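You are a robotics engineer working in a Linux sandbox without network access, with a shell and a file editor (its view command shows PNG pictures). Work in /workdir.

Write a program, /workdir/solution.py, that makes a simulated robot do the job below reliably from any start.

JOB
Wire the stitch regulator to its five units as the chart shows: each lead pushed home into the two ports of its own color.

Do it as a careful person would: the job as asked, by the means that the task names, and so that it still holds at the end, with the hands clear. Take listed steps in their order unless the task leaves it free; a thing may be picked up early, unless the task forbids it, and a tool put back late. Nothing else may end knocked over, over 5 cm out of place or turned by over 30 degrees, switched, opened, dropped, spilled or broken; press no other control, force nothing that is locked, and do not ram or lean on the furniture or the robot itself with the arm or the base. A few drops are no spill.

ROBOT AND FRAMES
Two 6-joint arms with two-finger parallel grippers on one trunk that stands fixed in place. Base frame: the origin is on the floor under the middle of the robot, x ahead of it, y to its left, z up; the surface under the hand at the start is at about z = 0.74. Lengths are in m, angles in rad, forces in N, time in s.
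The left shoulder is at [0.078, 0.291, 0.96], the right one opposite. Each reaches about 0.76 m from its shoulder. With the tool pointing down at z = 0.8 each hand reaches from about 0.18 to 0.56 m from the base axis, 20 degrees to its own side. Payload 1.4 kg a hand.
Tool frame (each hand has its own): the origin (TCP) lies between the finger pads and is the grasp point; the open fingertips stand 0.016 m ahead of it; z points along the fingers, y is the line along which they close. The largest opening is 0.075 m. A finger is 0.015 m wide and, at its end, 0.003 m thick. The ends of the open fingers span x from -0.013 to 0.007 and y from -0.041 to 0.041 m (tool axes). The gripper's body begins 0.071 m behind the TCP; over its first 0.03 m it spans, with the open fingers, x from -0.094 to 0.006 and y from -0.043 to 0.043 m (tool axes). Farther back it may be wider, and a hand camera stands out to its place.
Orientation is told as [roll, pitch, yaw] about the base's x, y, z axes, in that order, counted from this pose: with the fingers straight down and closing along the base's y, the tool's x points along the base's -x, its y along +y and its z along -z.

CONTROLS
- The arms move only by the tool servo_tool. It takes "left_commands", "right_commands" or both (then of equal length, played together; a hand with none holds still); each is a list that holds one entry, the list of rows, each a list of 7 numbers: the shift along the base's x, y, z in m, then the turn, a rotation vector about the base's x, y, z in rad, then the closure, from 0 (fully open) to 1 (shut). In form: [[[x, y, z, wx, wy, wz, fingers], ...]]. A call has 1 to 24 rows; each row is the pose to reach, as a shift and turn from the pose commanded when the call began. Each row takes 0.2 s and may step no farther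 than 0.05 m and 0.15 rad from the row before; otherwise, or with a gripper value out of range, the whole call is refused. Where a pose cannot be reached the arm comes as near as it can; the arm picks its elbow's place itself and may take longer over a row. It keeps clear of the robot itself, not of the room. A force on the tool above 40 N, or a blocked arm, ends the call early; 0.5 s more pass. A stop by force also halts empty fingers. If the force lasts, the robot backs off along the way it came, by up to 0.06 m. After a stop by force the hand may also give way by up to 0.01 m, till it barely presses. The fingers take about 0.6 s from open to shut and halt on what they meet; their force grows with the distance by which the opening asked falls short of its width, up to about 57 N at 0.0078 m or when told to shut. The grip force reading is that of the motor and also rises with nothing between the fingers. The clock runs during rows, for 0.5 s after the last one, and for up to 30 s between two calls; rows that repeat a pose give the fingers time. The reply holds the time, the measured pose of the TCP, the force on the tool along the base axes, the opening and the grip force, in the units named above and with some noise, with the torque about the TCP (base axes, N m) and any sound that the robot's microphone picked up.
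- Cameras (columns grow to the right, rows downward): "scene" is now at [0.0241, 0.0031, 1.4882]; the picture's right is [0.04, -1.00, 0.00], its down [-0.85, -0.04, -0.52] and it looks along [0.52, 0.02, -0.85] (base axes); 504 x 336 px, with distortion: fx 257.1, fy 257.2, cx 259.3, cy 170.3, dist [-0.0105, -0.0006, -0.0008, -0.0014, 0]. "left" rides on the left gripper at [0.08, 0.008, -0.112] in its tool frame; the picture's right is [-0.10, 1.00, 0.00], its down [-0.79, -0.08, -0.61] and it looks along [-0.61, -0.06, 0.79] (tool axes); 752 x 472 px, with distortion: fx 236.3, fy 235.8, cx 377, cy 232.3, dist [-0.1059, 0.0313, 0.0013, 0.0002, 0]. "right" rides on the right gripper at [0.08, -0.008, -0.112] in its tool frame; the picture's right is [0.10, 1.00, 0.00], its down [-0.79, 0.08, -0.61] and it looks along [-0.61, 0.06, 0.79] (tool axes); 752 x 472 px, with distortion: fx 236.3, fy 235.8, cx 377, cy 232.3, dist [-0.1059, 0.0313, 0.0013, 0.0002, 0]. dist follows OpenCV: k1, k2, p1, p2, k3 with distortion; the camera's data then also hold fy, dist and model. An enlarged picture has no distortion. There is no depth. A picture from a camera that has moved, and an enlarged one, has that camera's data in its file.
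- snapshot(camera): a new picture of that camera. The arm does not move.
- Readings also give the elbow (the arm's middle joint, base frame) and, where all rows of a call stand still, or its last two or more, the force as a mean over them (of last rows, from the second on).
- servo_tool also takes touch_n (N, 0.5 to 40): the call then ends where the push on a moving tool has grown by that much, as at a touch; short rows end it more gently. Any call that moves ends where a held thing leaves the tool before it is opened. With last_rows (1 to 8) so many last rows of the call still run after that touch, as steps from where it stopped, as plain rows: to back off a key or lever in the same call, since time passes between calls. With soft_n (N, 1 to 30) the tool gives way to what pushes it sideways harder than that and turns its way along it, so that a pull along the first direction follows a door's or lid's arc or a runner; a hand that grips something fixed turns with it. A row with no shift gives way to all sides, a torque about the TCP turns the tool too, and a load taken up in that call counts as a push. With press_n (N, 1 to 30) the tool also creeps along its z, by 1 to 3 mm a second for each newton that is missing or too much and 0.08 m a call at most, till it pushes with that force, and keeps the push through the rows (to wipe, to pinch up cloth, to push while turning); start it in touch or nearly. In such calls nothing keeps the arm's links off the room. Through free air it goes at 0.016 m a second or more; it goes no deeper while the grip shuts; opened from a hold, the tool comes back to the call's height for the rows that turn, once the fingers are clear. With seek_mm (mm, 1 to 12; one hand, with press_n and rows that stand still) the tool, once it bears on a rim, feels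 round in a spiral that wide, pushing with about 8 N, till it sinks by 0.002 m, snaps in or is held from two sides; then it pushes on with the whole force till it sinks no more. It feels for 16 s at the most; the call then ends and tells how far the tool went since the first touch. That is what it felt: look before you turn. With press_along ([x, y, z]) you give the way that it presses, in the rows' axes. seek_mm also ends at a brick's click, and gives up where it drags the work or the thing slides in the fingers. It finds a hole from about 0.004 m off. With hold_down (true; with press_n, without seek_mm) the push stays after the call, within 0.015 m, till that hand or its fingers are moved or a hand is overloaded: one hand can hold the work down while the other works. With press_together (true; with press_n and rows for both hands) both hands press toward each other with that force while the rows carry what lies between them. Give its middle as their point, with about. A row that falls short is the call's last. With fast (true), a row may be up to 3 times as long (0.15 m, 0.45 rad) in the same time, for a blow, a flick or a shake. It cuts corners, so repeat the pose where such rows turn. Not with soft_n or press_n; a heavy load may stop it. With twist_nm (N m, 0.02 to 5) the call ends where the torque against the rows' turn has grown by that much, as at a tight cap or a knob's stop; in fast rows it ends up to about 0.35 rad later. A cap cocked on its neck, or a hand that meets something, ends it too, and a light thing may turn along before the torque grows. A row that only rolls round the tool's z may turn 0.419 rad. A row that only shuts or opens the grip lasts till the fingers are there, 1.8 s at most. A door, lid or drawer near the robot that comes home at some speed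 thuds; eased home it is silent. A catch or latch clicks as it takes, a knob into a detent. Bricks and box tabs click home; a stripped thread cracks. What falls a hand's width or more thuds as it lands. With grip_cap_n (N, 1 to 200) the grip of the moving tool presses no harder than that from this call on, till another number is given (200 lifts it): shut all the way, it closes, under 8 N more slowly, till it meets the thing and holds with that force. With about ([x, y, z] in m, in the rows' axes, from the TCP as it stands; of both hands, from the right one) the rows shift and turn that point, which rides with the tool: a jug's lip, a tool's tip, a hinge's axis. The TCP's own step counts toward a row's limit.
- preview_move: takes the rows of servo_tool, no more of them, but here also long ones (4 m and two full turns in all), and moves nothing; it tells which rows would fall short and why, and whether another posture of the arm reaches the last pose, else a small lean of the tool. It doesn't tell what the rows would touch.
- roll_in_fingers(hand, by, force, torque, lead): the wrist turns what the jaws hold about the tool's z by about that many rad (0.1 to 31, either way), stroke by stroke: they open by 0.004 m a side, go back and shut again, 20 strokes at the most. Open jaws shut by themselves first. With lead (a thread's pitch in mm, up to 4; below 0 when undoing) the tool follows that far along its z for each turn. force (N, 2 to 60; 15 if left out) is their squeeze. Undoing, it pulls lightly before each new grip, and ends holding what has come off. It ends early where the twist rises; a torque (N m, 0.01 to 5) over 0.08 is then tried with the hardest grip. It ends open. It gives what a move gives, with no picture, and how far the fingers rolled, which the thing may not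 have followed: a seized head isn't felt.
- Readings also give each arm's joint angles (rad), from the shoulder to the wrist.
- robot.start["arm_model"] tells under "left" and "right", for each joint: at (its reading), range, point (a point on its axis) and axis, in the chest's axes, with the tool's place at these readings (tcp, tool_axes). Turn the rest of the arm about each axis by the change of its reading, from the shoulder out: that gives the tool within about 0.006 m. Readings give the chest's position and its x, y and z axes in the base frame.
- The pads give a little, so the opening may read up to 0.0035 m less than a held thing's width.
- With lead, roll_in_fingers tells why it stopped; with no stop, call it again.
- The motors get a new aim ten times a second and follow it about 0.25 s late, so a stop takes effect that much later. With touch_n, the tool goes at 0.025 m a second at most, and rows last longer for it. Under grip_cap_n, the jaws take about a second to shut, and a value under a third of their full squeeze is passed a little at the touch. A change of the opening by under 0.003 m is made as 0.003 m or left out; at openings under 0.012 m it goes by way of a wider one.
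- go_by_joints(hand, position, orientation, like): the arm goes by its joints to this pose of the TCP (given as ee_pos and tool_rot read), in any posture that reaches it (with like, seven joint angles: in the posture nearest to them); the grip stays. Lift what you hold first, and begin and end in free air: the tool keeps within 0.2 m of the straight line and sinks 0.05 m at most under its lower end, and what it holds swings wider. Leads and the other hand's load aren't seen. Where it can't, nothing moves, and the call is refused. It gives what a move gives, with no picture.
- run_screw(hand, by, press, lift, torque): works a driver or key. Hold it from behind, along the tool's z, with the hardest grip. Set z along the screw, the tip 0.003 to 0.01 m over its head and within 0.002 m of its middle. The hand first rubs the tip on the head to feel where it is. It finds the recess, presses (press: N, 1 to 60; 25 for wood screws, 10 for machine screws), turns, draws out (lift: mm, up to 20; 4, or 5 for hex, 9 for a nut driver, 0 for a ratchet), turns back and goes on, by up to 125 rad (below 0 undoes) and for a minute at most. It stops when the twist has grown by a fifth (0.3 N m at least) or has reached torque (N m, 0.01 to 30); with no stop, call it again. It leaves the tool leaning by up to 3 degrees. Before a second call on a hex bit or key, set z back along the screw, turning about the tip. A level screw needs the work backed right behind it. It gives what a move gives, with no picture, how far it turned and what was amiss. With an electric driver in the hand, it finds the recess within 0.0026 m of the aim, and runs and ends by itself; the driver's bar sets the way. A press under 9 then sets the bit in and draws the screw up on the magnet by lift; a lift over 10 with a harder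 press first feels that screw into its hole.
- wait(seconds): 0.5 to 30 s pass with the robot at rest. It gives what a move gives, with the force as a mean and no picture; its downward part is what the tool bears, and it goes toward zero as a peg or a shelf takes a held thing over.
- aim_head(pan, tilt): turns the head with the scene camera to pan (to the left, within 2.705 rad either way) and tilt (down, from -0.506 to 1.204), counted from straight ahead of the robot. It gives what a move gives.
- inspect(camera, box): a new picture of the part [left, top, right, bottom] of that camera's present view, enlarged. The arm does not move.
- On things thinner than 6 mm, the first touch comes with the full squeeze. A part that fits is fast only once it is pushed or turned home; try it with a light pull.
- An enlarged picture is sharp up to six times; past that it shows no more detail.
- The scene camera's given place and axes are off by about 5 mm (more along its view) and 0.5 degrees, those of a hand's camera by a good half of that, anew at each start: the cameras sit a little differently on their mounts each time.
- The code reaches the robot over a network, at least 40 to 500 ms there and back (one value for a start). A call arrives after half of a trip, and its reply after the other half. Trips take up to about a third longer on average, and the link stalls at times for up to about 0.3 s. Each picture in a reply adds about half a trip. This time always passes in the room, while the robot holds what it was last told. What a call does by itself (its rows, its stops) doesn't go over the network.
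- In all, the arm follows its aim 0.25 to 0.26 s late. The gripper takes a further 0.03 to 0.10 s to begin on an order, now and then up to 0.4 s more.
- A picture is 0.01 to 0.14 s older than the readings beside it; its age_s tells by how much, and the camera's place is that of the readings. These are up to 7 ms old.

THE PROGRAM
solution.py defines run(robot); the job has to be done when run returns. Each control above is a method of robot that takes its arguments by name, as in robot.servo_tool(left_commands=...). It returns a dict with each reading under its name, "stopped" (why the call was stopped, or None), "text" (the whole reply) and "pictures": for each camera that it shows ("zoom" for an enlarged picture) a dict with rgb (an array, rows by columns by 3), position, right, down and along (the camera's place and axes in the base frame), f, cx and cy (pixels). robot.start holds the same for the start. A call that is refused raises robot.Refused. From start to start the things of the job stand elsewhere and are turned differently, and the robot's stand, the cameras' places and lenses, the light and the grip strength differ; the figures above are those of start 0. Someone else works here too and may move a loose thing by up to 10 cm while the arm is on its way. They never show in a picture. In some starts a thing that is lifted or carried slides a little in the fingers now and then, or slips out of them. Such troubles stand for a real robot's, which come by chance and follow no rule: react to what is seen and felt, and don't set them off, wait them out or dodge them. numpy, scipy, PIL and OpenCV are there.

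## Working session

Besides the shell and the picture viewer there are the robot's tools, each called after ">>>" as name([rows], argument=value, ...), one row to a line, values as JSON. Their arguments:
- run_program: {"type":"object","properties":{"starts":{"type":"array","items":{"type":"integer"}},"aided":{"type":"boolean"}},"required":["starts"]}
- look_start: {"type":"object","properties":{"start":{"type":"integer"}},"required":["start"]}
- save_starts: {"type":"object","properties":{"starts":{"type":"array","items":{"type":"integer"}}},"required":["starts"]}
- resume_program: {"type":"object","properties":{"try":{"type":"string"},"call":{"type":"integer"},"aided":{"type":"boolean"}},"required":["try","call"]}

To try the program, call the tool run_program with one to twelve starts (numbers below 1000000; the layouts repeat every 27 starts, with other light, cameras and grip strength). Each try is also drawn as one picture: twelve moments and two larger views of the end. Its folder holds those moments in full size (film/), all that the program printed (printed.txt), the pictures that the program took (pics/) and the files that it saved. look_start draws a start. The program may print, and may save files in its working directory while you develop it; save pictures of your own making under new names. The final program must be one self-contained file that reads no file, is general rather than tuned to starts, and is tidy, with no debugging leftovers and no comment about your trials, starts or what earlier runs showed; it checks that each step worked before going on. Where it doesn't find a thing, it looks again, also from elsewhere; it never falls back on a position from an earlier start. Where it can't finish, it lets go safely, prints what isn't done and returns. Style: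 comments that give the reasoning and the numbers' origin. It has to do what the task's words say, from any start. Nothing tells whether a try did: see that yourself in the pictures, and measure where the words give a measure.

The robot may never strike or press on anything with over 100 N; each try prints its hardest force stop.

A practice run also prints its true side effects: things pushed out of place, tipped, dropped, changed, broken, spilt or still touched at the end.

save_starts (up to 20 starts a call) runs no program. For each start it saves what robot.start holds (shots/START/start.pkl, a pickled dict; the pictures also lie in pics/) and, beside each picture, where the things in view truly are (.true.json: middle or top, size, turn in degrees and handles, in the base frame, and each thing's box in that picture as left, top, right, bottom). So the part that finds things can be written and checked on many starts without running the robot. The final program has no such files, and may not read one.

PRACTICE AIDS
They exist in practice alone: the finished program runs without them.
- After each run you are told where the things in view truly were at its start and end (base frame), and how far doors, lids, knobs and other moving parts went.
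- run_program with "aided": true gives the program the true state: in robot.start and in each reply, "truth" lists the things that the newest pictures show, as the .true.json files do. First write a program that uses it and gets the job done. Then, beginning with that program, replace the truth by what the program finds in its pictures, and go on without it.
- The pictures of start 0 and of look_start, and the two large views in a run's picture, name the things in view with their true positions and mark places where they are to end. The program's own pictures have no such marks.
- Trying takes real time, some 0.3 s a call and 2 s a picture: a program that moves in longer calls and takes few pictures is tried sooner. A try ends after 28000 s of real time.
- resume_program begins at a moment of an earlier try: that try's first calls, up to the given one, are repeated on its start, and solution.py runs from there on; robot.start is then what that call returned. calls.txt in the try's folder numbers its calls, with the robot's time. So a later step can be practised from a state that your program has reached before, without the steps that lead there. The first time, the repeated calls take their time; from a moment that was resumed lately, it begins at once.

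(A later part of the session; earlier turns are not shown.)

>>> run_program(starts=[28,29,30,31,32,33,34,35,36,37,39,40], aided=true)

```text
start 28: the program ran to its end; ended at 980 s after 560 calls; force stops 0; side effects: none; picture: runs/033_start28/film.png
truly, at the start (base frame, m): black lead middle [0.478, 0.405, 0.743]; black plug middle [0.427, 0.458, 0.747], turned 79.0 degrees; black plug middle [0.411, 0.375, 0.747], turned 79.0 degrees; yellow lead middle [0.469, 0.252, 0.743]; yellow plug middle [0.383, 0.304, 0.747], turned 112.0 degrees; yellow plug middle [0.414, 0.226, 0.747], turned 112.0 degrees; green lead middle [0.386, 0.155, 0.743]; green plug middle [0.276, 0.133, 0.747], turned 127.0 degrees; green plug middle [0.326, 0.066, 0.747], turned 127.0 degrees; blue lead middle [0.479, -0.029, 0.743]; blue plug middle [0.407, 0.015, 0.747], turned 121.0 degrees; blue plug middle [0.451, -0.056, 0.747], turned 121.0 degrees; red lead middle [0.493, -0.217, 0.744]; red plug middle [0.439, -0.21, 0.747], turned 96.0 degrees; red plug middle [0.448, -0.294, 0.747], turned 96.0 degrees
truly, at the end (base frame, m): black lead middle [0.431, 0.321, 0.766]; black plug middle [0.48, 0.435, 0.782], turned -90.0 degrees; black plug middle [0.48, 0.2, 0.782], turned -90.0 degrees; yellow lead middle [0.44, 0.262, 0.762]; yellow plug middle [0.481, 0.355, 0.782], turned -90.0 degrees; yellow plug middle [0.481, 0.15, 0.782], turned -90.0 degrees; green lead middle [0.388, 0.192, 0.761]; green plug middle [0.481, 0.1, 0.782], turned -89.0 degrees; green plug middle [0.481, 0.278, 0.782], turned -90.0 degrees; blue lead middle [0.441, -0.041, 0.764]; blue plug middle [0.479, 0.05, 0.782], turned -90.0 degrees; blue plug middle [0.48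, -0.105, 0.782], turned -90.0 degrees; red lead middle [0.44, -0.105, 0.772]; red plug middle [0.49, 0.0, 0.782], turned -90.0 degrees; red plug middle [0.49, -0.215, 0.782], turned -90.0 degrees
282 SETBACK no free way
All ten plugs are home.
calls 560 clock 976.4

start 29: the program ran to its end; ended at 1232 s after 668 calls; force stops 0; side effects: none; picture: runs/033_start29/film.png
truly, at the start (base frame, m): black lead middle [0.46, 0.373, 0.743]; black plug middle [0.387, 0.463, 0.747], turned 87.0 degrees; black plug middle [0.382, 0.379, 0.747], turned 87.0 degrees; yellow lead middle [0.468, 0.157, 0.743]; yellow plug middle [0.405, 0.132, 0.747], turned 101.0 degrees; yellow plug middle [0.42, 0.049, 0.747], turned 102.0 degrees; green lead middle [0.371, 0.07, 0.743]; green plug middle [0.273, 0.139, 0.747], turned 82.0 degrees; green plug middle [0.263, 0.056, 0.747], turned 83.0 degrees; blue lead middle [0.469, -0.086, 0.743]; blue plug middle [0.379, -0.055, 0.747], turned 125.0 degrees; blue plug middle [0.428, -0.124, 0.747], turned 125.0 degrees; red lead middle [0.444, -0.232, 0.743]; red plug middle [0.341, -0.178, 0.747], turned 89.0 degrees; red plug middle [0.339, -0.262, 0.747], turned 89.0 degrees
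truly, at the end (base frame, m): black lead middle [0.403, 0.276, 0.76]; black plug middle [0.48, 0.15, 0.782], turned -90.0 degrees; black plug middle [0.48, 0.385, 0.782], turned -90.0 degrees; yellow lead middle [0.458, 0.202, 0.76]; yellow plug middle [0.481, 0.305, 0.782], turned -90.0 degrees; yellow plug middle [0.481, 0.1, 0.782], turned -89.0 degrees; green lead middle [0.429, 0.14, 0.763]; green plug middle [0.481, 0.228, 0.782], turned -90.0 degrees; green plug middle [0.481, 0.05, 0.782], turned -90.0 degrees; blue lead middle [0.442, -0.088, 0.759]; blue plug middle [0.479, 0.0, 0.782], turned -90.0 degrees; blue plug middle [0.479, -0.155, 0.782], turned -90.0 degrees; red lead middle [0.428, -0.153, 0.761]; red plug middle [0.49, -0.265, 0.782], turned -90.0 degrees; red plug middle [0.49, -0.05, 0.782], turned -90.0 degrees
71 SETBACK the fingers do not hold the plug alone
147 SETBACK the fingers do not hold the plug alone
268 SETBACK the fingers do not hold the plug alone
282 SETBACK the fingers do not hold the plug alone
296 SETBACK the fingers do not hold the plug alone
310 SETBACK the fingers do not hold the plug alone
457 SETBACK no free way
All ten plugs are home.
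calls 668 clock 1228.8

start 30: the program ran to its end; ended at 1102 s after 605 calls; force stops 0; side effects: none; picture: runs/033_start30/film.png
truly, at the start (base frame, m): black lead middle [0.438, 0.276, 0.743]; black plug middle [0.344, 0.331, 0.747], turned 84.0 degrees; black plug middle [0.334, 0.248, 0.747], turned 82.0 degrees; yellow lead middle [0.476, 0.113, 0.743]; yellow plug middle [0.395, 0.152, 0.747], turned 113.0 degrees; yellow plug middle [0.428, 0.075, 0.747], turned 113.0 degrees; green lead middle [0.474, -0.055, 0.743]; green plug middle [0.402, -0.033, 0.747], turned 110.0 degrees; green plug middle [0.43, -0.112, 0.747], turned 110.0 degrees; blue lead middle [0.444, -0.205, 0.743]; blue plug middle [0.342, -0.182, 0.747], turned 102.0 degrees; blue plug middle [0.36, -0.264, 0.747], turned 102.0 degrees; red lead middle [0.447, -0.34, 0.743]; red plug middle [0.333, -0.331, 0.747], turned 120.0 degrees; red plug middle [0.376, -0.404, 0.747], turned 120.0 degrees
truly, at the end (base frame, m): black lead middle [0.446, 0.165, 0.759]; black plug middle [0.48, 0.285, 0.782], turned -90.0 degrees; black plug middle [0.479, 0.05, 0.781], turned -90.0 degrees; yellow lead middle [0.464, 0.099, 0.762]; yellow plug middle [0.481, 0.205, 0.782], turned -90.0 degrees; yellow plug middle [0.481, 0.0, 0.782], turned -90.0 degrees; green lead middle [0.433, 0.032, 0.76]; green plug middle [0.482, 0.128, 0.782], turned -90.0 degrees; green plug middle [0.482, -0.05, 0.782], turned -90.0 degrees; blue lead middle [0.466, -0.196, 0.763]; blue plug middle [0.479, -0.1, 0.782], turned -89.0 degrees; blue plug middle [0.48, -0.255, 0.782], turned -90.0 degrees; red lead middle [0.433, -0.259, 0.759]; red plug middle [0.49, -0.15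, 0.782], turned -90.0 degrees; red plug middle [0.49, -0.365, 0.782], turned -90.0 degrees; quilting thread cone middle [0.425, 0.5, 0.79], turned -90.0 degrees
240 SETBACK no free way
All ten plugs are home.
calls 605 clock 1098.5

start 31: the program ran to its end; ended at 875 s after 547 calls; force stops 1, the hardest at 40 N; side effects: none; picture: runs/033_start31/film.png
truly, at the start (base frame, m): black lead middle [0.489, 0.351, 0.743]; black plug middle [0.399, 0.405, 0.747], turned 79.0 degrees; black plug middle [0.384, 0.322, 0.747], turned 79.0 degrees; yellow lead middle [0.523, 0.144, 0.744]; yellow plug middle [0.481, 0.143, 0.747], turned 73.0 degrees; yellow plug middle [0.457, 0.063, 0.747], turned 73.0 degrees; green lead middle [0.479, 0.055, 0.743]; green plug middle [0.366, 0.079, 0.747], turned 115.0 degrees; green plug middle [0.402, 0.004, 0.747], turned 115.0 degrees; blue lead middle [0.499, -0.112, 0.743]; blue plug middle [0.415, -0.081, 0.747], turned 80.0 degrees; blue plug middle [0.401, -0.164, 0.747], turned 80.0 degrees; red lead middle [0.446, -0.263, 0.743]; red plug middle [0.344, -0.211, 0.747], turned 85.0 degrees; red plug middle [0.337, -0.295, 0.747], turned 85.0 degrees
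truly, at the end (base frame, m): black lead middle [0.445, 0.268, 0.763]; black plug middle [0.525, 0.152, 0.782], turned -94.0 degrees; black plug middle [0.53, 0.385, 0.782], turned -90.0 degrees; yellow lead middle [0.497, 0.205, 0.764]; yellow plug middle [0.531, 0.305, 0.782], turned -90.0 degrees; yellow plug middle [0.531, 0.1, 0.782], turned -91.0 degrees; green lead middle [0.5, 0.129, 0.774]; green plug middle [0.532, 0.05, 0.782], turned -90.0 degrees; green plug middle [0.531, 0.228, 0.782], turned -90.0 degrees; blue lead middle [0.516, -0.092, 0.761]; blue plug middle [0.529, 0.0, 0.782], turned -90.0 degrees; blue plug middle [0.53, -0.155, 0.782], turned -90.0 degrees; red lead middle [0.506, -0.155, 0.761]; red plug middle [0.54, -0.05, 0.782], turned -90.0 degrees; red plug middle [0.54, -0.265, 0.782], turned -90.0 degrees
411 SETBACK no free way
All ten plugs are home.
calls 547 clock 872.8

start 32: the program ran to its end; ended at 1141 s after 740 calls; force stops 1, the hardest at 40 N; side effects: none; picture: runs/033_start32/film.png
truly, at the start (base frame, m): black lead middle [0.452, 0.374, 0.745]; black plug middle [0.389, 0.471, 0.747], turned 75.0 degrees; black plug middle [0.367, 0.39, 0.747], turned 75.0 degrees; yellow lead middle [0.456, 0.236, 0.745]; yellow plug middle [0.402, 0.341, 0.747], turned 69.0 degrees; yellow plug middle [0.372, 0.263, 0.747], turned 69.0 degrees; green lead middle [0.411, 0.059, 0.743]; green plug middle [0.304, 0.089, 0.747], turned 97.0 degrees; green plug middle [0.314, 0.006, 0.747], turned 97.0 degrees; blue lead middle [0.466, -0.095, 0.743]; blue plug middle [0.383, -0.047, 0.747], turned 92.0 degrees; blue plug middle [0.386, -0.13, 0.747], turned 92.0 degrees; red lead middle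 [0.47, -0.257, 0.743]; red plug middle [0.372, -0.252, 0.747], turned 118.0 degrees; red plug middle [0.411, -0.326, 0.747], turned 118.0 degrees; wiring chart middle [0.713, 0.092, 0.873], turned -92.0 degrees
truly, at the end (base frame, m): black lead middle [0.45, 0.256, 0.771]; black plug middle [0.479, 0.15, 0.782], turned -90.0 degrees; black plug middle [0.48, 0.385, 0.782], turned 91.0 degrees; yellow lead middle [0.454, 0.224, 0.763]; yellow plug middle [0.482, 0.305, 0.782], turned -90.0 degrees; yellow plug middle [0.481, 0.1, 0.782], turned -90.0 degrees; green lead middle [0.428, 0.171, 0.767]; green plug middle [0.481, 0.05, 0.782], turned 89.0 degrees; green plug middle [0.481, 0.228, 0.782], turned -89.0 degrees; blue lead middle [0.47, -0.09, 0.761]; blue plug middle [0.479, 0.0, 0.782], turned -90.0 degrees; blue plug middle [0.479, -0.155, 0.782], turned -90.0 degrees; red lead middle [0.43, -0.161, 0.761]; red plug middle [0.49, -0.05, 0.782], turned -90.0 degrees; red plug middle [0.49, -0.265, 0.782], turned -90.0 degrees; quilting thread cone middle [0.425, 0.6, 0.79], turned -90.0 degrees
155 SETBACK the plug did not go in
171 SETBACK stopped in row 1 (left hand): the force on the tool passed its limit at 40 N (the readings are from after the stop); the commanded pose is
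545 SETBACK the plug did not go in
581 SETBACK the plug did not go in
All ten plugs are home.
calls 740 clock 1138.3

start 33: the program ran to its end; ended at 1070 s after 642 calls; force stops 0; side effects: none; picture: runs/033_start33/film.png
truly, at the start (base frame, m): black lead middle [0.41, 0.462, 0.743]; black plug middle [0.302, 0.469, 0.747], turned 109.0 degrees; black plug middle [0.329, 0.39, 0.747], turned 109.0 degrees; yellow lead middle [0.389, 0.267, 0.743]; yellow plug middle [0.279, 0.267, 0.747], turned 112.0 degrees; yellow plug middle [0.311, 0.189, 0.747], turned 112.0 degrees; green lead middle [0.469, 0.074, 0.743]; green plug middle [0.433, 0.102, 0.747], turned 52.0 degrees; green plug middle [0.381, 0.036, 0.747], turned 52.0 degrees; blue lead middle [0.476, -0.064, 0.744]; blue plug middle [0.436, -0.024, 0.747], turned 65.0 degrees; blue plug middle [0.4, -0.1, 0.747], turned 65.0 degrees; red lead middle [0.472, -0.213, 0.743]; red plug middle [0.388, -0.215, 0.747], turned 118.0 degrees; red plug middle [0.428, -0.289, 0.747], turned 118.0 degrees
truly, at the end (base frame, m): black lead middle [0.436, 0.296, 0.767]; black plug middle [0.48, 0.2, 0.782], turned -90.0 degrees; black plug middle [0.48, 0.435, 0.782], turned 91.0 degrees; yellow lead middle [0.444, 0.256, 0.76]; yellow plug middle [0.481, 0.355, 0.782], turned -90.0 degrees; yellow plug middle [0.481, 0.15, 0.783], turned -90.0 degrees; green lead middle [0.442, 0.199, 0.762]; green plug middle [0.481, 0.278, 0.782], turned -90.0 degrees; green plug middle [0.482, 0.1, 0.782], turned -90.0 degrees; blue lead middle [0.461, -0.026, 0.758]; blue plug middle [0.479, 0.05, 0.782], turned -90.0 degrees; blue plug middle [0.479, -0.105, 0.782], turned -90.0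 degrees; red lead middle [0.423, -0.112, 0.768]; red plug middle [0.49, 0.0, 0.782], turned -90.0 degrees; red plug middle [0.49, -0.215, 0.782], turned -90.0 degrees
107 SETBACK the plug did not go in
384 SETBACK stopped in row 8 (right hand): the held thing left the tool; the commanded pose is now the measured one
All ten plugs are home.
calls 642 clock 1066.7

start 34: the program ran to its end; ended at 974 s after 557 calls; force stops 0; side effects: none; picture: runs/033_start34/film.png
truly, at the start (base frame, m): black lead middle [0.514, 0.371, 0.743]; black plug middle [0.463, 0.461, 0.747], turned 65.0 degrees; black plug middle [0.427, 0.385, 0.747], turned 65.0 degrees; yellow lead middle [0.507, 0.149, 0.743]; yellow plug middle [0.427, 0.141, 0.747], turned 95.0 degrees; yellow plug middle [0.434, 0.057, 0.747], turned 95.0 degrees; green lead middle [0.43, 0.063, 0.743]; green plug middle [0.318, 0.102, 0.747], turned 104.0 degrees; green plug middle [0.338, 0.021, 0.747], turned 104.0 degrees; blue lead middle [0.518, -0.106, 0.743]; blue plug middle [0.442, -0.072, 0.747], turned 88.0 degrees; blue plug middle [0.44, -0.156, 0.747], turned 88.0 degrees; red lead middle [0.507, -0.273, 0.743]; red plug middle [0.439, -0.235, 0.747], turned 63.0 degrees; red plug middle [0.401, -0.31, 0.747], turned 63.0 degrees
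truly, at the end (base frame, m): black lead middle [0.473, 0.267, 0.76]; black plug middle [0.53, 0.385, 0.782], turned -90.0 degrees; black plug middle [0.53, 0.15, 0.782], turned -90.0 degrees; yellow lead middle [0.446, 0.204, 0.758]; yellow plug middle [0.531, 0.1, 0.782], turned -90.0 degrees; yellow plug middle [0.531, 0.305, 0.782], turned -90.0 degrees; green lead middle [0.464, 0.135, 0.77]; green plug middle [0.531, 0.05, 0.782], turned -91.0 degrees; green plug middle [0.531, 0.228, 0.782], turned -90.0 degrees; blue lead middle [0.513, -0.084, 0.759]; blue plug middle [0.53, 0.0, 0.782], turned -90.0 degrees; blue plug middle [0.529, -0.155, 0.783], turned -90.0 degrees; red lead middle [0.492, -0.155, 0.762]; red plug middle [0.54, -0.05, 0.782], turned -90.0 degrees; red plug middle [0.54, -0.265, 0.782], turned -90.0 degrees
408 SETBACK the fingers do not hold the plug alone
All ten plugs are home.
calls 557 clock 970.8

start 35: the program ran to its end; ended at 1038 s after 669 calls; force stops 0; side effects: none; picture: runs/033_start35/film.png
truly, at the start (base frame, m): black lead middle [0.411, 0.321, 0.743]; black plug middle [0.311, 0.363, 0.747], turned 90.0 degrees; black plug middle [0.311, 0.279, 0.747], turned 90.0 degrees; yellow lead middle [0.451, 0.187, 0.743]; yellow plug middle [0.347, 0.224, 0.747], turned 93.0 degrees; yellow plug middle [0.351, 0.141, 0.747], turned 93.0 degrees; green lead middle [0.512, 0.014, 0.743]; green plug middle [0.424, 0.074, 0.747], turned 94.0 degrees; green plug middle [0.43, -0.01, 0.747], turned 94.0 degrees; blue lead middle [0.441, -0.117, 0.743]; blue plug middle [0.334, -0.134, 0.747], turned 122.0 degrees; blue plug middle [0.378, -0.205, 0.747], turned 122.0 degrees; red lead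 middle [0.514, -0.306, 0.743]; red plug middle [0.426, -0.269, 0.747], turned 85.0 degrees; red plug middle [0.419, -0.353, 0.747], turned 85.0 degrees
truly, at the end (base frame, m): black lead middle [0.453, 0.219, 0.761]; black plug middle [0.53, 0.335, 0.782], turned -89.0 degrees; black plug middle [0.53, 0.1, 0.782], turned -90.0 degrees; yellow lead middle [0.507, 0.146, 0.761]; yellow plug middle [0.531, 0.255, 0.782], turned -89.0 degrees; yellow plug middle [0.531, 0.05, 0.782], turned -90.0 degrees; green lead middle [0.505, 0.106, 0.769]; green plug middle [0.532, 0.0, 0.782], turned -90.0 degrees; green plug middle [0.531, 0.178, 0.782], turned -89.0 degrees; blue lead middle [0.436, -0.126, 0.76]; blue plug middle [0.529, -0.205, 0.782], turned -90.0 degrees; blue plug middle [0.529, -0.05, 0.782], turned -90.0 degrees; red lead middle [0.49, -0.205, 0.758]; red plug middle [0.54, -0.1, 0.782], turned -90.0 degrees; red plug middle [0.54, -0.315, 0.782], turned -90.0 degrees; quilting thread cone middle [0.475, 0.55, 0.79], turned -90.0 degrees
290 SETBACK the plug did not go in
334 SETBACK no free way
524 SETBACK the fingers do not hold the plug alone
625 SETBACK the fingers do not hold the plug alone
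All ten plugs are home.
calls 669 clock 1035.7

start 36: the program ran to its end; ended at 900 s after 597 calls; force stops 0; side effects: none; picture: runs/033_start36/film.png
truly, at the start (base frame, m): black lead middle [0.468, 0.31, 0.743]; black plug middle [0.386, 0.37, 0.747], turned 68.0 degrees; black plug middle [0.354, 0.292, 0.747], turned 68.0 degrees; yellow lead middle [0.517, 0.203, 0.743]; yellow plug middle [0.432, 0.25, 0.747], turned 93.0 degrees; yellow plug middle [0.436, 0.166, 0.747], turned 93.0 degrees; green lead middle [0.477, 0.04, 0.743]; green plug middle [0.391, 0.109, 0.747], turned 74.0 degrees; green plug middle [0.367, 0.029, 0.747], turned 74.0 degrees; blue lead middle [0.476, -0.117, 0.743]; blue plug middle [0.389, -0.052, 0.747], turned 76.0 degrees; blue plug middle [0.369, -0.134, 0.747], turned 76.0 degrees; red lead middle [0.513, -0.257, 0.743]; red plug middle [0.44, -0.21, 0.747], turned 69.0 degrees; red plug middle [0.41, -0.288, 0.747], turned 69.0 degrees
truly, at the end (base frame, m): black lead middle [0.491, 0.27, 0.761]; black plug middle [0.53, 0.385, 0.782], turned -90.0 degrees; black plug middle [0.53, 0.15, 0.782], turned -90.0 degrees; yellow lead middle [0.513, 0.197, 0.759]; yellow plug middle [0.531, 0.305, 0.782], turned -90.0 degrees; yellow plug middle [0.531, 0.1, 0.782], turned -90.0 degrees; green lead middle [0.504, 0.137, 0.762]; green plug middle [0.532, 0.228, 0.782], turned -90.0 degrees; green plug middle [0.531, 0.05, 0.782], turned -90.0 degrees; blue lead middle [0.506, -0.098, 0.761]; blue plug middle [0.529, 0.0, 0.782], turned -90.0 degrees; blue plug middle [0.53, -0.155, 0.782], turned -90.0 degrees; red lead middle [0.513, -0.152, 0.763]; red plug middle [0.54, -0.05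, 0.782], turned -90.0 degrees; red plug middle [0.54, -0.265, 0.782], turned -90.0 degrees
58 SETBACK the plug did not go in
All ten plugs are home.
calls 597 clock 897.5

start 37: the program ran to its end; ended at 881 s after 556 calls; force stops 0; side effects: none; picture: runs/033_start37/film.png
truly, at the start (base frame, m): black lead middle [0.424, 0.352, 0.743]; black plug middle [0.311, 0.362, 0.747], turned 114.0 degrees; black plug middle [0.345, 0.285, 0.747], turned 114.0 degrees; yellow lead middle [0.507, 0.224, 0.743]; yellow plug middle [0.46, 0.333, 0.748], turned 67.0 degrees; yellow plug middle [0.428, 0.256, 0.747], turned 67.0 degrees; green lead middle [0.526, 0.049, 0.743]; green plug middle [0.451, 0.076, 0.747], turned 109.0 degrees; green plug middle [0.478, -0.004, 0.747], turned 109.0 degrees; blue lead middle [0.425, -0.049, 0.743]; blue plug middle [0.336, 0.025, 0.747], turned 85.0 degrees; blue plug middle [0.328, -0.059, 0.747], turned 85.0 degrees; red lead middle [0.517, -0.269, 0.743]; red plug middle [0.431, -0.256, 0.747], turned 92.0 degrees; red plug middle [0.433, -0.34, 0.747], turned 92.0 degrees
truly, at the end (base frame, m): black lead middle [0.488, 0.271, 0.761]; black plug middle [0.53, 0.385, 0.782], turned -90.0 degrees; black plug middle [0.53, 0.15, 0.782], turned -90.0 degrees; yellow lead middle [0.508, 0.194, 0.767]; yellow plug middle [0.531, 0.305, 0.782], turned -90.0 degrees; yellow plug middle [0.531, 0.1, 0.782], turned -90.0 degrees; green lead middle [0.51, 0.173, 0.763]; green plug middle [0.531, 0.05, 0.782], turned 90.0 degrees; green plug middle [0.531, 0.228, 0.782], turned -90.0 degrees; blue lead middle [0.474, -0.09, 0.765]; blue plug middle [0.529, -0.155, 0.782], turned -90.0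 degrees; blue plug middle [0.53, 0.0, 0.782], turned -90.0 degrees; red lead middle [0.475, -0.158, 0.76]; red plug middle [0.54, -0.05, 0.782], turned -90.0 degrees; red plug middle [0.54, -0.265, 0.782], turned -90.0 degrees
308 SETBACK the fingers do not hold the plug alone
All ten plugs are home.
calls 556 clock 878.2

start 39: the program ran to its end; ended at 1139 s after 609 calls; force stops 0; side effects: none; picture: runs/033_start39/film.png
truly, at the start (base frame, m): black lead middle [0.522, 0.366, 0.748]; black plug middle [0.502, 0.451, 0.747], turned 50.0 degrees; black plug middle [0.448, 0.386, 0.747], turned 50.0 degrees; yellow lead middle [0.46, 0.233, 0.743]; yellow plug middle [0.356, 0.27, 0.747], turned 93.0 degrees; yellow plug middle [0.36, 0.186, 0.747], turned 93.0 degrees; green lead middle [0.526, -0.007, 0.744]; green plug middle [0.489, -0.006, 0.747], turned 69.0 degrees; green plug middle [0.458, -0.084, 0.747], turned 69.0 degrees; blue lead middle [0.486, -0.094, 0.743]; blue plug middle [0.386, -0.049, 0.747], turned 94.0 degrees; blue plug middle [0.391, -0.133, 0.747], turned 94.0 degrees; red lead middle [0.52, -0.264, 0.743]; red plug middle [0.474, -0.218, 0.747], turned 54.0 degrees; red plug middle [0.425, -0.286, 0.747], turned 54.0 degrees
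truly, at the end (base frame, m): black lead middle [0.499, 0.277, 0.781]; black plug middle [0.53, 0.385, 0.782], turned -90.0 degrees; black plug middle [0.53, 0.15, 0.782], turned -90.0 degrees; yellow lead middle [0.5, 0.197, 0.76]; yellow plug middle [0.531, 0.305, 0.782], turned -90.0 degrees; yellow plug middle [0.532, 0.1, 0.782], turned -90.0 degrees; green lead middle [0.457, 0.107, 0.766]; green plug middle [0.531, 0.05, 0.782], turned -90.0 degrees; green plug middle [0.531, 0.228, 0.782], turned -89.0 degrees; blue lead middle [0.509, -0.059, 0.762]; blue plug middle [0.529, 0.0, 0.782], turned -90.0 degrees; blue plug middle [0.529, -0.155, 0.782], turned -90.0 degrees; red lead middle [0.505, -0.147, 0.765]; red plug middle [0.54, -0.05, 0.782], turned -90.0 degrees; red plug middle [0.54, -0.265, 0.782], turned -90.0 degrees
All ten plugs are home.
calls 609 clock 1135.6

start 40: the program ran to its end; ended at 1262 s after 672 calls; force stops 0; side effects: none; picture: runs/033_start40/film.png
truly, at the start (base frame, m): black lead middle [0.47, 0.327, 0.746]; black plug middle [0.447, 0.404, 0.747], turned 59.0 degrees; black plug middle [0.404, 0.332, 0.747], turned 59.0 degrees; yellow lead middle [0.414, 0.248, 0.743]; yellow plug middle [0.304, 0.285, 0.747], turned 103.0 degrees; yellow plug middle [0.323, 0.204, 0.747], turned 103.0 degrees; green lead middle [0.473, 0.04, 0.743]; green plug middle [0.406, 0.072, 0.747], turned 85.0 degrees; green plug middle [0.399, -0.012, 0.747], turned 85.0 degrees; blue lead middle [0.359, -0.06, 0.743]; blue plug middle [0.257, -0.008, 0.747], turned 95.0 degrees; blue plug middle [0.264, -0.091, 0.747], turned 95.0 degrees; red lead middle [0.449, -0.304, 0.743]; red plug middle [0.357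, -0.27, 0.747], turned 80.0 degrees; red plug middle [0.342, -0.353, 0.747], turned 80.0 degrees
truly, at the end (base frame, m): black lead middle [0.435, 0.282, 0.775]; black plug middle [0.48, 0.385, 0.782], turned -89.0 degrees; black plug middle [0.48, 0.15, 0.782], turned -91.0 degrees; yellow lead middle [0.451, 0.191, 0.761]; yellow plug middle [0.481, 0.305, 0.782], turned -89.0 degrees; yellow plug middle [0.482, 0.1, 0.782], turned -90.0 degrees; green lead middle [0.473, 0.145, 0.762]; green plug middle [0.482, 0.228, 0.782], turned -90.0 degrees; green plug middle [0.481, 0.05, 0.782], turned -90.0 degrees; blue lead middle [0.45, -0.06, 0.762]; blue plug middle [0.479, 0.0, 0.782], turned -90.0 degrees; blue plug middle [0.479, -0.155, 0.782], turned -90.0 degrees; red lead middle [0.419, -0.165, 0.761]; red plug middle [0.49, -0.05, 0.782], turned -90.0 degrees; red plug middle [0.49, -0.265, 0.782], turned -90.0 degrees; quilting thread cone middle [0.425, 0.6, 0.79], turned -90.0 degrees
109 SETBACK the plug did not go in
143 SETBACK the fingers do not hold the plug alone
457 SETBACK no free way
All ten plugs are home.
calls 672 clock 1258.8
```

```bash
cd /workdir; python3 brief.py 033_start31 | cut -c1-250; grep -n 'SEATED' runs/033_start31/notes.txt | cut -c1-200
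```

```text
   [9] bla(-161,273 170) bla(-145,355 169) yel(-85,13 163) yel(-61,93 164) gre(-174,32 205) gre(-140,-45 205) blu(-143,-213 169) blu(-129,-131 170) red(-197,-346 174) red(-190,-262 174) yel>gre
9 3.4 left yellow (-61,93 164) B 25 -> (-87,205 75) g   [37] yel(-87,205 77) 
37 0.4 left yellow (-87,205 77) A 35 ->  1 g t0.3 f P! P   [70] bla(-21,254 165) yel(-87,18 191) 
70 3.8 right yellow (-87,18 191) B 25 -> (-170,99 270) g   [95] bla(-21,252 141) yel(-177,103 246) 
95 1.2 left yellow (-177,103 246) A 35 ->  4 g t1.1 f P! P   [129]  
129 2.0 left green (-141,-45 205) A 3 -> (-130,-20 244) 2 g g t1.4 f P! P   [170] gre(-180,39 227) 
170 1.7 left green (-180,39 227) A 35 ->  5 g t1.7 f P! P   [203]  
203 3.8 left blue (-129,-131 170) B 15 -> (-131,-14 90) g   [219] blu(-131,-20 117) 
219 1.6 right blue (-131,-20 117) A 35 ->  6 g t1.8 f P! P   [252]  
252 3.9 right blue (-145,-215 166) B 15 -> (-127,-224 285) g   [268] blu(-151,-238 256) 
268 2.1 right blue (-151,-238 256) A -12 -> (-126,-222 282) 8 g g t1. f P! P   [305]  
305 4.3 left black (-145,355 169) B -12 -> (-138,434 90) g   [327] bla(-139,435 127) 
327 2.7 left black (-139,435 127) A 20 -> (-139,435 96) 3 g g t0.8 f P P P P <servo_tool stopped in row 11 (left hand): the force on the tool passed its limit at 40 N (the readings are fro> P! P   [377] bla(-176,268 71) 
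377 0.7 left black (-176,268 71) A 35 ->  0 g t2.5 f P! P   [410]  
410 3.8 left red (-190,-262 174) B 35 -> (-184,-141 90) **  no free way   [415]  
415 4.3 right red (-190,-262 174) B -12 -> (-184,-141 90) g   [431] red(-199,-346 185) red(-185,-149 130) 
431 2.6 right red (-199,-346 185) B -25 -> (-93,-376 300) g   [447] red(-185,-146 166) red(-95,-377 259) 
447 1.6 right red (-95,-377 259) A 20 -> (-126,-361 284) 9 g g t0.7 f P P! P   [489]  
489 4.6 left red (-185,-145 168) B 15 -> (-190,-124 90) g   [505] blu(-40,-202 161) red(-199,-120 131) 
505 2.0 right red (-199,-120 131) A 35 ->  7 g t1.7 f P P P P! P   [547]  

32:70 SEATED 1:0.4/0.5
44:95 SEATED 1:0.5/0.6
63:129 SEATED 1:0.5/0.6 4:0.4/0.7
85:170 SEATED 1:0.6/0.5 2:-1.0/0.8 4:0.4/0.7
103:203 SEATED 1:0.6/0.5 2:-0.9/0.8 4:0.4/0.7 5:-1.0/0.8
111:219 SEATED 1:0.6/0.6 2:-1.0/0.9 4:0.5/0.7 5:-1.0/0.8
129:252 SEATED 1:0.5/0.6 2:-1.0/0.9 4:0.4/0.6 5:-1.0/0.8 6:-0.8/0.6
137:268 SEATED 1:0.5/0.6 2:-0.7/0.8 4:0.4/0.7 5:-1.0/0.8 6:-0.7/0.6
156:305 SEATED 1:0.5/0.5 2:-0.9/0.9 4:0.4/0.7 5:-1.0/0.9 6:-0.7/0.7 8:-0.4/0.8
169:327 SEATED 1:0.3/0.6 2:-0.8/0.9 4:0.5/0.6 5:-1.0/0.8 6:-0.8/0.6 8:-0.4/0.8
197:377 SEATED 1:0.4/0.6 2:-1.0/0.9 3:2.3/0.7 4:-0.1/0.6 5:-1.0/0.8 6:-0.7/0.7 8:-0.4/0.8
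215:410 SEATED 0:-1.6/0.8 1:0.4/0.6 2:-1.0/0.9 3:3.5/0.5 4:-0.1/0.6 5:-1.0/0.8 6:-0.6/0.7 8:-0.4/0.8
219:415 SEATED 0:-1.6/0.7 1:0.4/0.6 2:-0.9/0.9 3:3.5/0.5 4:-0.1/0.6 5:-1.0/0.8 6:-0.7/0.7 8:-0.4/0.7
227:431 SEATED 0:-1.8/0.7 1:0.3/0.5 2:-1.0/1.0 3:3.5/0.5 4:-0.1/0.6 5:-1.0/0.9 6:-0.7/0.6 8:-0.4/0.7
235:447 SEATED 0:-1.6/0.7 1:0.5/0.6 2:-1.0/0.9 3:3.5/0.5 4:-0.0/0.6 5:-1.0/0.9 6:-0.7/0.6 8:-0.4/0.7
258:489 SEATED 0:-1.5/0.8 1:0.4/0.5 2:-1.1/0.8 3:3.5/0.5 4:-0.1/0.6 5:-1.0/0.9 6:-0.8/0.6 8:-0.3/0.7 9:-0.3/0.8
266:505 SEATED 0:-1.6/0.8 1:0.4/0.5 2:-1.0/1.0 3:3.4/0.5 4:-0.1/0.6 5:-1.0/0.9 6:-0.6/0.6 8:-0.4/0.8 9:-0.2/0.8
290:547 SEATED 0:-1.6/0.7 1:0.3/0.5 2:-0.9/1.0 3:3.5/0.5 4:-0.1/0.6 5:-0.9/0.8 6:-0.6/0.7 7:-0.6/0.8 8:-0.2/0.8 9:-0.1/0.8
```

```bash
cd /workdir && sed -n '/^155 SETBACK/,/^180 /p' runs/033_start32/notes.txt | cut -c1-330 | head -20;  python3 brief.py 033_start32 0 260 | cut -c1-250; cat an32.py
```

```text
155 SETBACK the plug did not go in
162 LAYOUT t=235 bla:(-106,421 166)1.6(-128,340 166)1.5 yel:(-121,213 158)1.9(-91,291 159)1.8 gre:(-179,-44 186)1.8(-188,40 187)1.7 blu:(-169,-161 261)1.6 red:(-75,-372 208)1.9(-114,-298 208)1.9 yel>bla yel>bla bla>yel
162 SEATED 6:-0.5/0.6
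162 STEP 4.1 left blue (-169,-161 261) A 25 -> (-80,-190 315) 
165   see blue [-170.2 -160.3  -30.5] [  3.7   1.2 -97.1] 0.99 err [-12.  -3.   4.] -0
167   see blue [-169.8 -161.   -31. ] [  4.8   0.8 -96.8] 0.99 err [-12.  -4.   3.] 0
169   see blue [-170.1 -161.6  -31.1] [  5.3   0.4 -96.9] 0.94 err [-12.  -4.   3.] -0
169   grasp miss [-2.2  0.1 -1.4] [ 0.6 -0.3  0.5]
170   ! servo_tool stopped in row 1 (left hand): the force on the tool passed its limit at 40 N (the readings are from after the stop); the commanded pose is now the measured one []
171   width 0.0192 held [-7.8 -0.  15.5] [180.  -25.4 180. ] seen [-7.8 -0.  15.5] [-175.5  -25.4 -179.8]
171 SETBACK stopped in row 1 (left hand): the force on the tool passed its limit at 40 N (the readings are from after the stop); the commanded pose is now the measured one
177 LAYOUT t=256 bla:(-106,421 166)1.6(-128,340 166)1.5 yel:(-121,213 158)1.9(-91,291 159)1.8 gre:(-189,40 187)1.8(-177,-44 187)1.7 blu:(-170,-166 258)1.7 red:(-74,-372 208)1.9(-114,-298 208)1.9 yel>bla yel>bla bla>yel
177 SEATED 6:-0.5/0.6
177 STEP 4.6 right blue (-170,-162 263) B -12 -> (-80,-190 315) 
180   see blue [-170.  -161.5  -33.2] [   1.     0.1 -100.2] 0.82 err [-11.   1.   1.] 1
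   [9] bla(-128,340 165) bla(-106,421 166) yel(-121,213 158) yel(-91,291 159) gre(-189,40 187) gre(-179,-44 186) blu(-112,-97 182) blu(-109,-181 182) red(-114,-298 208) red(-74,-372 208) bla>yel yel>bla
9 4.4 left blue (-112,-97 182) B 15 -> (-85,-4 75) g   [36] blu(-90,-9 107) 
36 1.8 right blue (-90,-9 107) A 35 ->  6 g t3. f P! P   [78]  
78 4.1 right blue (-109,-182 176) B 3 -> (-80,-190 300) g   [94] blu(-101,-196 242) 
94 4.1 right blue (-101,-196 242) B 3 -> (-80,-190 300) g   [110] blu(-101,-195 253) 
110 4.7 left blue (-101,-195 253) A 25 -> (-80,-190 315) g   [126] blu(-116,-203 262) 
126 2.1 right blue (-116,-203 262) A -12 -> (-134,-174 311) 8 g g g g **  the plug did not go in   [162] blu(-169,-161 261) 
162 4.1 left blue (-169,-161 261) A 25 -> (-80,-190 315) <servo_tool stopped in row 1 (left hand): the force on the tool passed its limit at 40 N (the readings are from> g **  stopped in row 1 (left hand): the force on the tool passed    [177]  
177 4.6 right blue (-170,-162 263) B -12 -> (-80,-190 315) g   [193] blu(-89,-193 306) 
193 0.8 right blue (-89,-193 306) A 38 ->  8 g t2.1 f P! P   [228]  
228 4.6 right red (-114,-298 208) B 15 -> (-186,-183 105) g   [244] red(-186,-189 150) red(-84,-374 234) 
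244 1.5 right red (-84,-374 234) A -12 -> (-100,-345 266) 9 g g
import sys
from dev import *
R=Run(sys.argv[1]); L=R.layouts()
ns=[int(a) for a in sys.argv[2:]] or L
ims=[R.top(n,0.0016 if len(ns)>4 else 0.001) for n in ns]
cols=2 if len(ns)>2 else 1
while len(ims)%cols: ims.append(ims[0]*0)
cv2.imwrite('o.png',np.vstack([np.hstack(ims[i:i+cols]) for i in range(0,len(ims),cols)]))
```

```bash
cd /workdir && sed -n '/^327 STEP/,/^410 LAYOUT/p' runs/033_start31/notes.txt | cut -c1-200; python3 an32.py 033_start31 327 377 410 547
```

```text
327 STEP 2.7 left black (-139,435 127) A 20 -> (-139,435 96) 3
330   see black [-142.5  439.4  -39.1] [ -0.7  -0.9 127. ] 0.93 err [-8.  9. -4.] 1
332   see black [-142.7  439.8  -38.9] [ -0.8  -2.  127.1] 0.95 err [-9.  9. -4.] 1
334   see black [-142.3  438.4  -38.3] [ -0.7  -1.9 127.1] 0.87 err [-8.  8. -3.] 1
334   grasp miss [-0.5  0.3  0.1] [-0.9 -0.5  0.8]
335   width 0.0169 held [-5.1 -0.  16.9] [180.  -18.4 180. ] seen [-5.1 -0.3 16.9] [179.3 -18.4 179.9]
339   grasp miss [ 0.1  0.1 -2. ] [1.3 1.7 0.7]
340   width 0.017 held [-6.  -0.  15.9] [180.  -34.9 180. ] seen [-6.  -0.1 15.9] [ 179.9  -34.9 -179.8]
342   hold [ 1.4 -0.1  1. ] [-0.3 -1.5  0.1] 1.0 0.017
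345   slid? [-0.   0.2  0.2] [ 0.  0. -0.] 1.0 0.017
348   plate [0.8 4.5 1.5] [-0.2 -0.1 -0.5] [-5.   0.7  0.1]  true [ 2. -1.  1.] -89.0 90
350   at 4 [-8.   1.4 -1.8] [0.  0.6 0. ] [-2.7  0.9  0.4]  true [-6. -4. -1.] -89.0 90
351   in [-1.5  1.9 -3. ] [ 0.4  0.9 -0.1] [-4.2  0.9  0.5]  true [ 1. -4. -2.] -89.0 90
353   feel 0 [ 3.4 -0.3 -0.2] [-0.1 -0.2 -0.1] [-0.3 -0.1  1.1]  true [ 5. -6.  0.] -89.0 91
355   push 19 [ 6.7 -0.2 -0.2] [ 0.1  0.  -0.2] [-4.   0.5  0.2]  true [ 8. -6.  0.] -90.0 90
357   push 24 [ 6.9 -0.1 -0.1] [ 0.4  0.7 -0.3] [-6.7  2.   1.2]  true [ 8. -6.  0.] -90.0 90
358   straight [ 5.2 -0.3 -0.2] [-0.   0.4 -0.1] [ 3.8 -2.6  0.1]  true [ 7. -6.  0.] -89.0 90
360   push 24 [ 6.3 -0.1 -0.2] [ 0.3  0.5 -0.5] [-7.8  0.5  2.7]  true [ 8. -6.  0.] -90.0 90
361   straight [ 4.6 -2.5 -0.2] [-0.  -0.4 -0.6] [ 0.2 -1.3  1.9]  true [ 7. -6.  0.] -90.0 91
363   push 24 [ 6.3 -0.  -0.1] [ 0.2 -0.6 -0.5] [-5.3  1.7  4. ]  true [ 8. -6.  0.] -90.0 91
364   straight [ 3.6 -0.6 -1.1] [-0.   1.1 -0.2] [-2.3  1.2 -0.5]  true [ 6. -6.  0.] -90.0 89
365   ! servo_tool stopped in row 11 (left hand): the force on the tool passed its limit at 40 N (the readings are from after the stop); the commanded pose is now the measured one []
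367   push 24 [ 6.6 -0.  -0.3] [ 0.   1.2 -0.3] [-0.1 -0.9  0.3] snap true [ 8. -6.  0.] -90.0 89
368   straight [ 6.5 -1.3  0.3] [-0.2  0.2 -0.2] [ 2.2 -0.2  1.1]  true [ 8. -6.  0.] -90.0 90
370   push 24 [ 6.3  0.1 -0.2] [ 0.1  0.5 -0.3] [-6.7  1.8 -2.2]  true [ 8. -6.  0.] -90.0 90
373   released true [ 7. -6.  0.] -90.0 90
377 LAYOUT t=583 bla:(-176,268 71)1.7 red:(-197,-346 174)1.9(-190,-262 174)1.9 bla>yel
377 SEATED 1:0.4/0.6 2:-1.0/0.9 3:2.3/0.7 4:-0.1/0.6 5:-1.0/0.8 6:-0.7/0.7 8:-0.4/0.8
377 STEP 0.7 left black (-176,268 71) A 35 ->  0
380   see black [-173.6  270.6  -35.2] [-1.7 -1.2 70.3] 0.88 err [-1.  8. -0.] -2
382   see black [-172.9  271.7  -34.2] [-1.8 -1.7 70.8] 0.82 err [0. 9. 1.] -2
384   see black [-172.9  271.3  -33.3] [-1.1 -1.1 71.5] 0.93 err [0. 9. 2.] -1
384   grasp miss [-0.7  1.1 -1. ] [-1.6 -0.6  2.6]
385   width 0.0172 held [-6.1 -0.  17.2] [180.  -33.9 180. ] seen [-6.1 -1.  17.2] [179.2 -33.9 179.2]
387   hold [-1.8 -0.3  0.8] [-0.4  0.5  0.1] 1.0 0.0172
390   slid? [-0.   0.1 -0.3] [ 0.  0. -0.] 0.97 0.0172
393   plate [2.5 9.4 2.3] [-0.3 -0.3  0.3] [-3.1 -0.7  0.4]  true [5. 4. 3.] -89.0 90
395   at 4 [-4.5 -0.2  0.2] [-0.2 -0.2  0.1] [-2.7 -0.4  0.3]  true [ 1. -7.  0.] -89.0 91
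396   in [-0.1  0.6 -0.6] [-0.2  0.3  0.1] [-3.3 -0.3  0.8]  true [ 6. -6.  0.] -89.0 90
398   feel 0 [ 2.6 -0.6  0.2] [-0.2 -0.1 -0.1] [-0.9  1.5 -0.7]  true [ 7. -6.  0.] -89.0 90
400   push 19 [ 9.8 -0.5  0.5] [ 0.2 -0.9 -0.3] [-0.2 -0.5 -3.9] snap true [15. -6.  0.] -90.0 91
401   straight [ 8.8  0.4 -1.1] [ 0.2  0.  -0. ] [-2.8  0.  -0.7]  true [15. -6.  0.] -89.0 90
403   push 24 [10.2 -0.5  0.2] [ 0.2  0.1 -0.3] [-3.  -0.2 -1.5]  true [15. -6.  0.] -90.0 90
406   released true [15. -6.  0.] -90.0 90
410 LAYOUT t=631 red:(-197,-346 174)1.9(-190,-262 174)1.9 bla>yel
```

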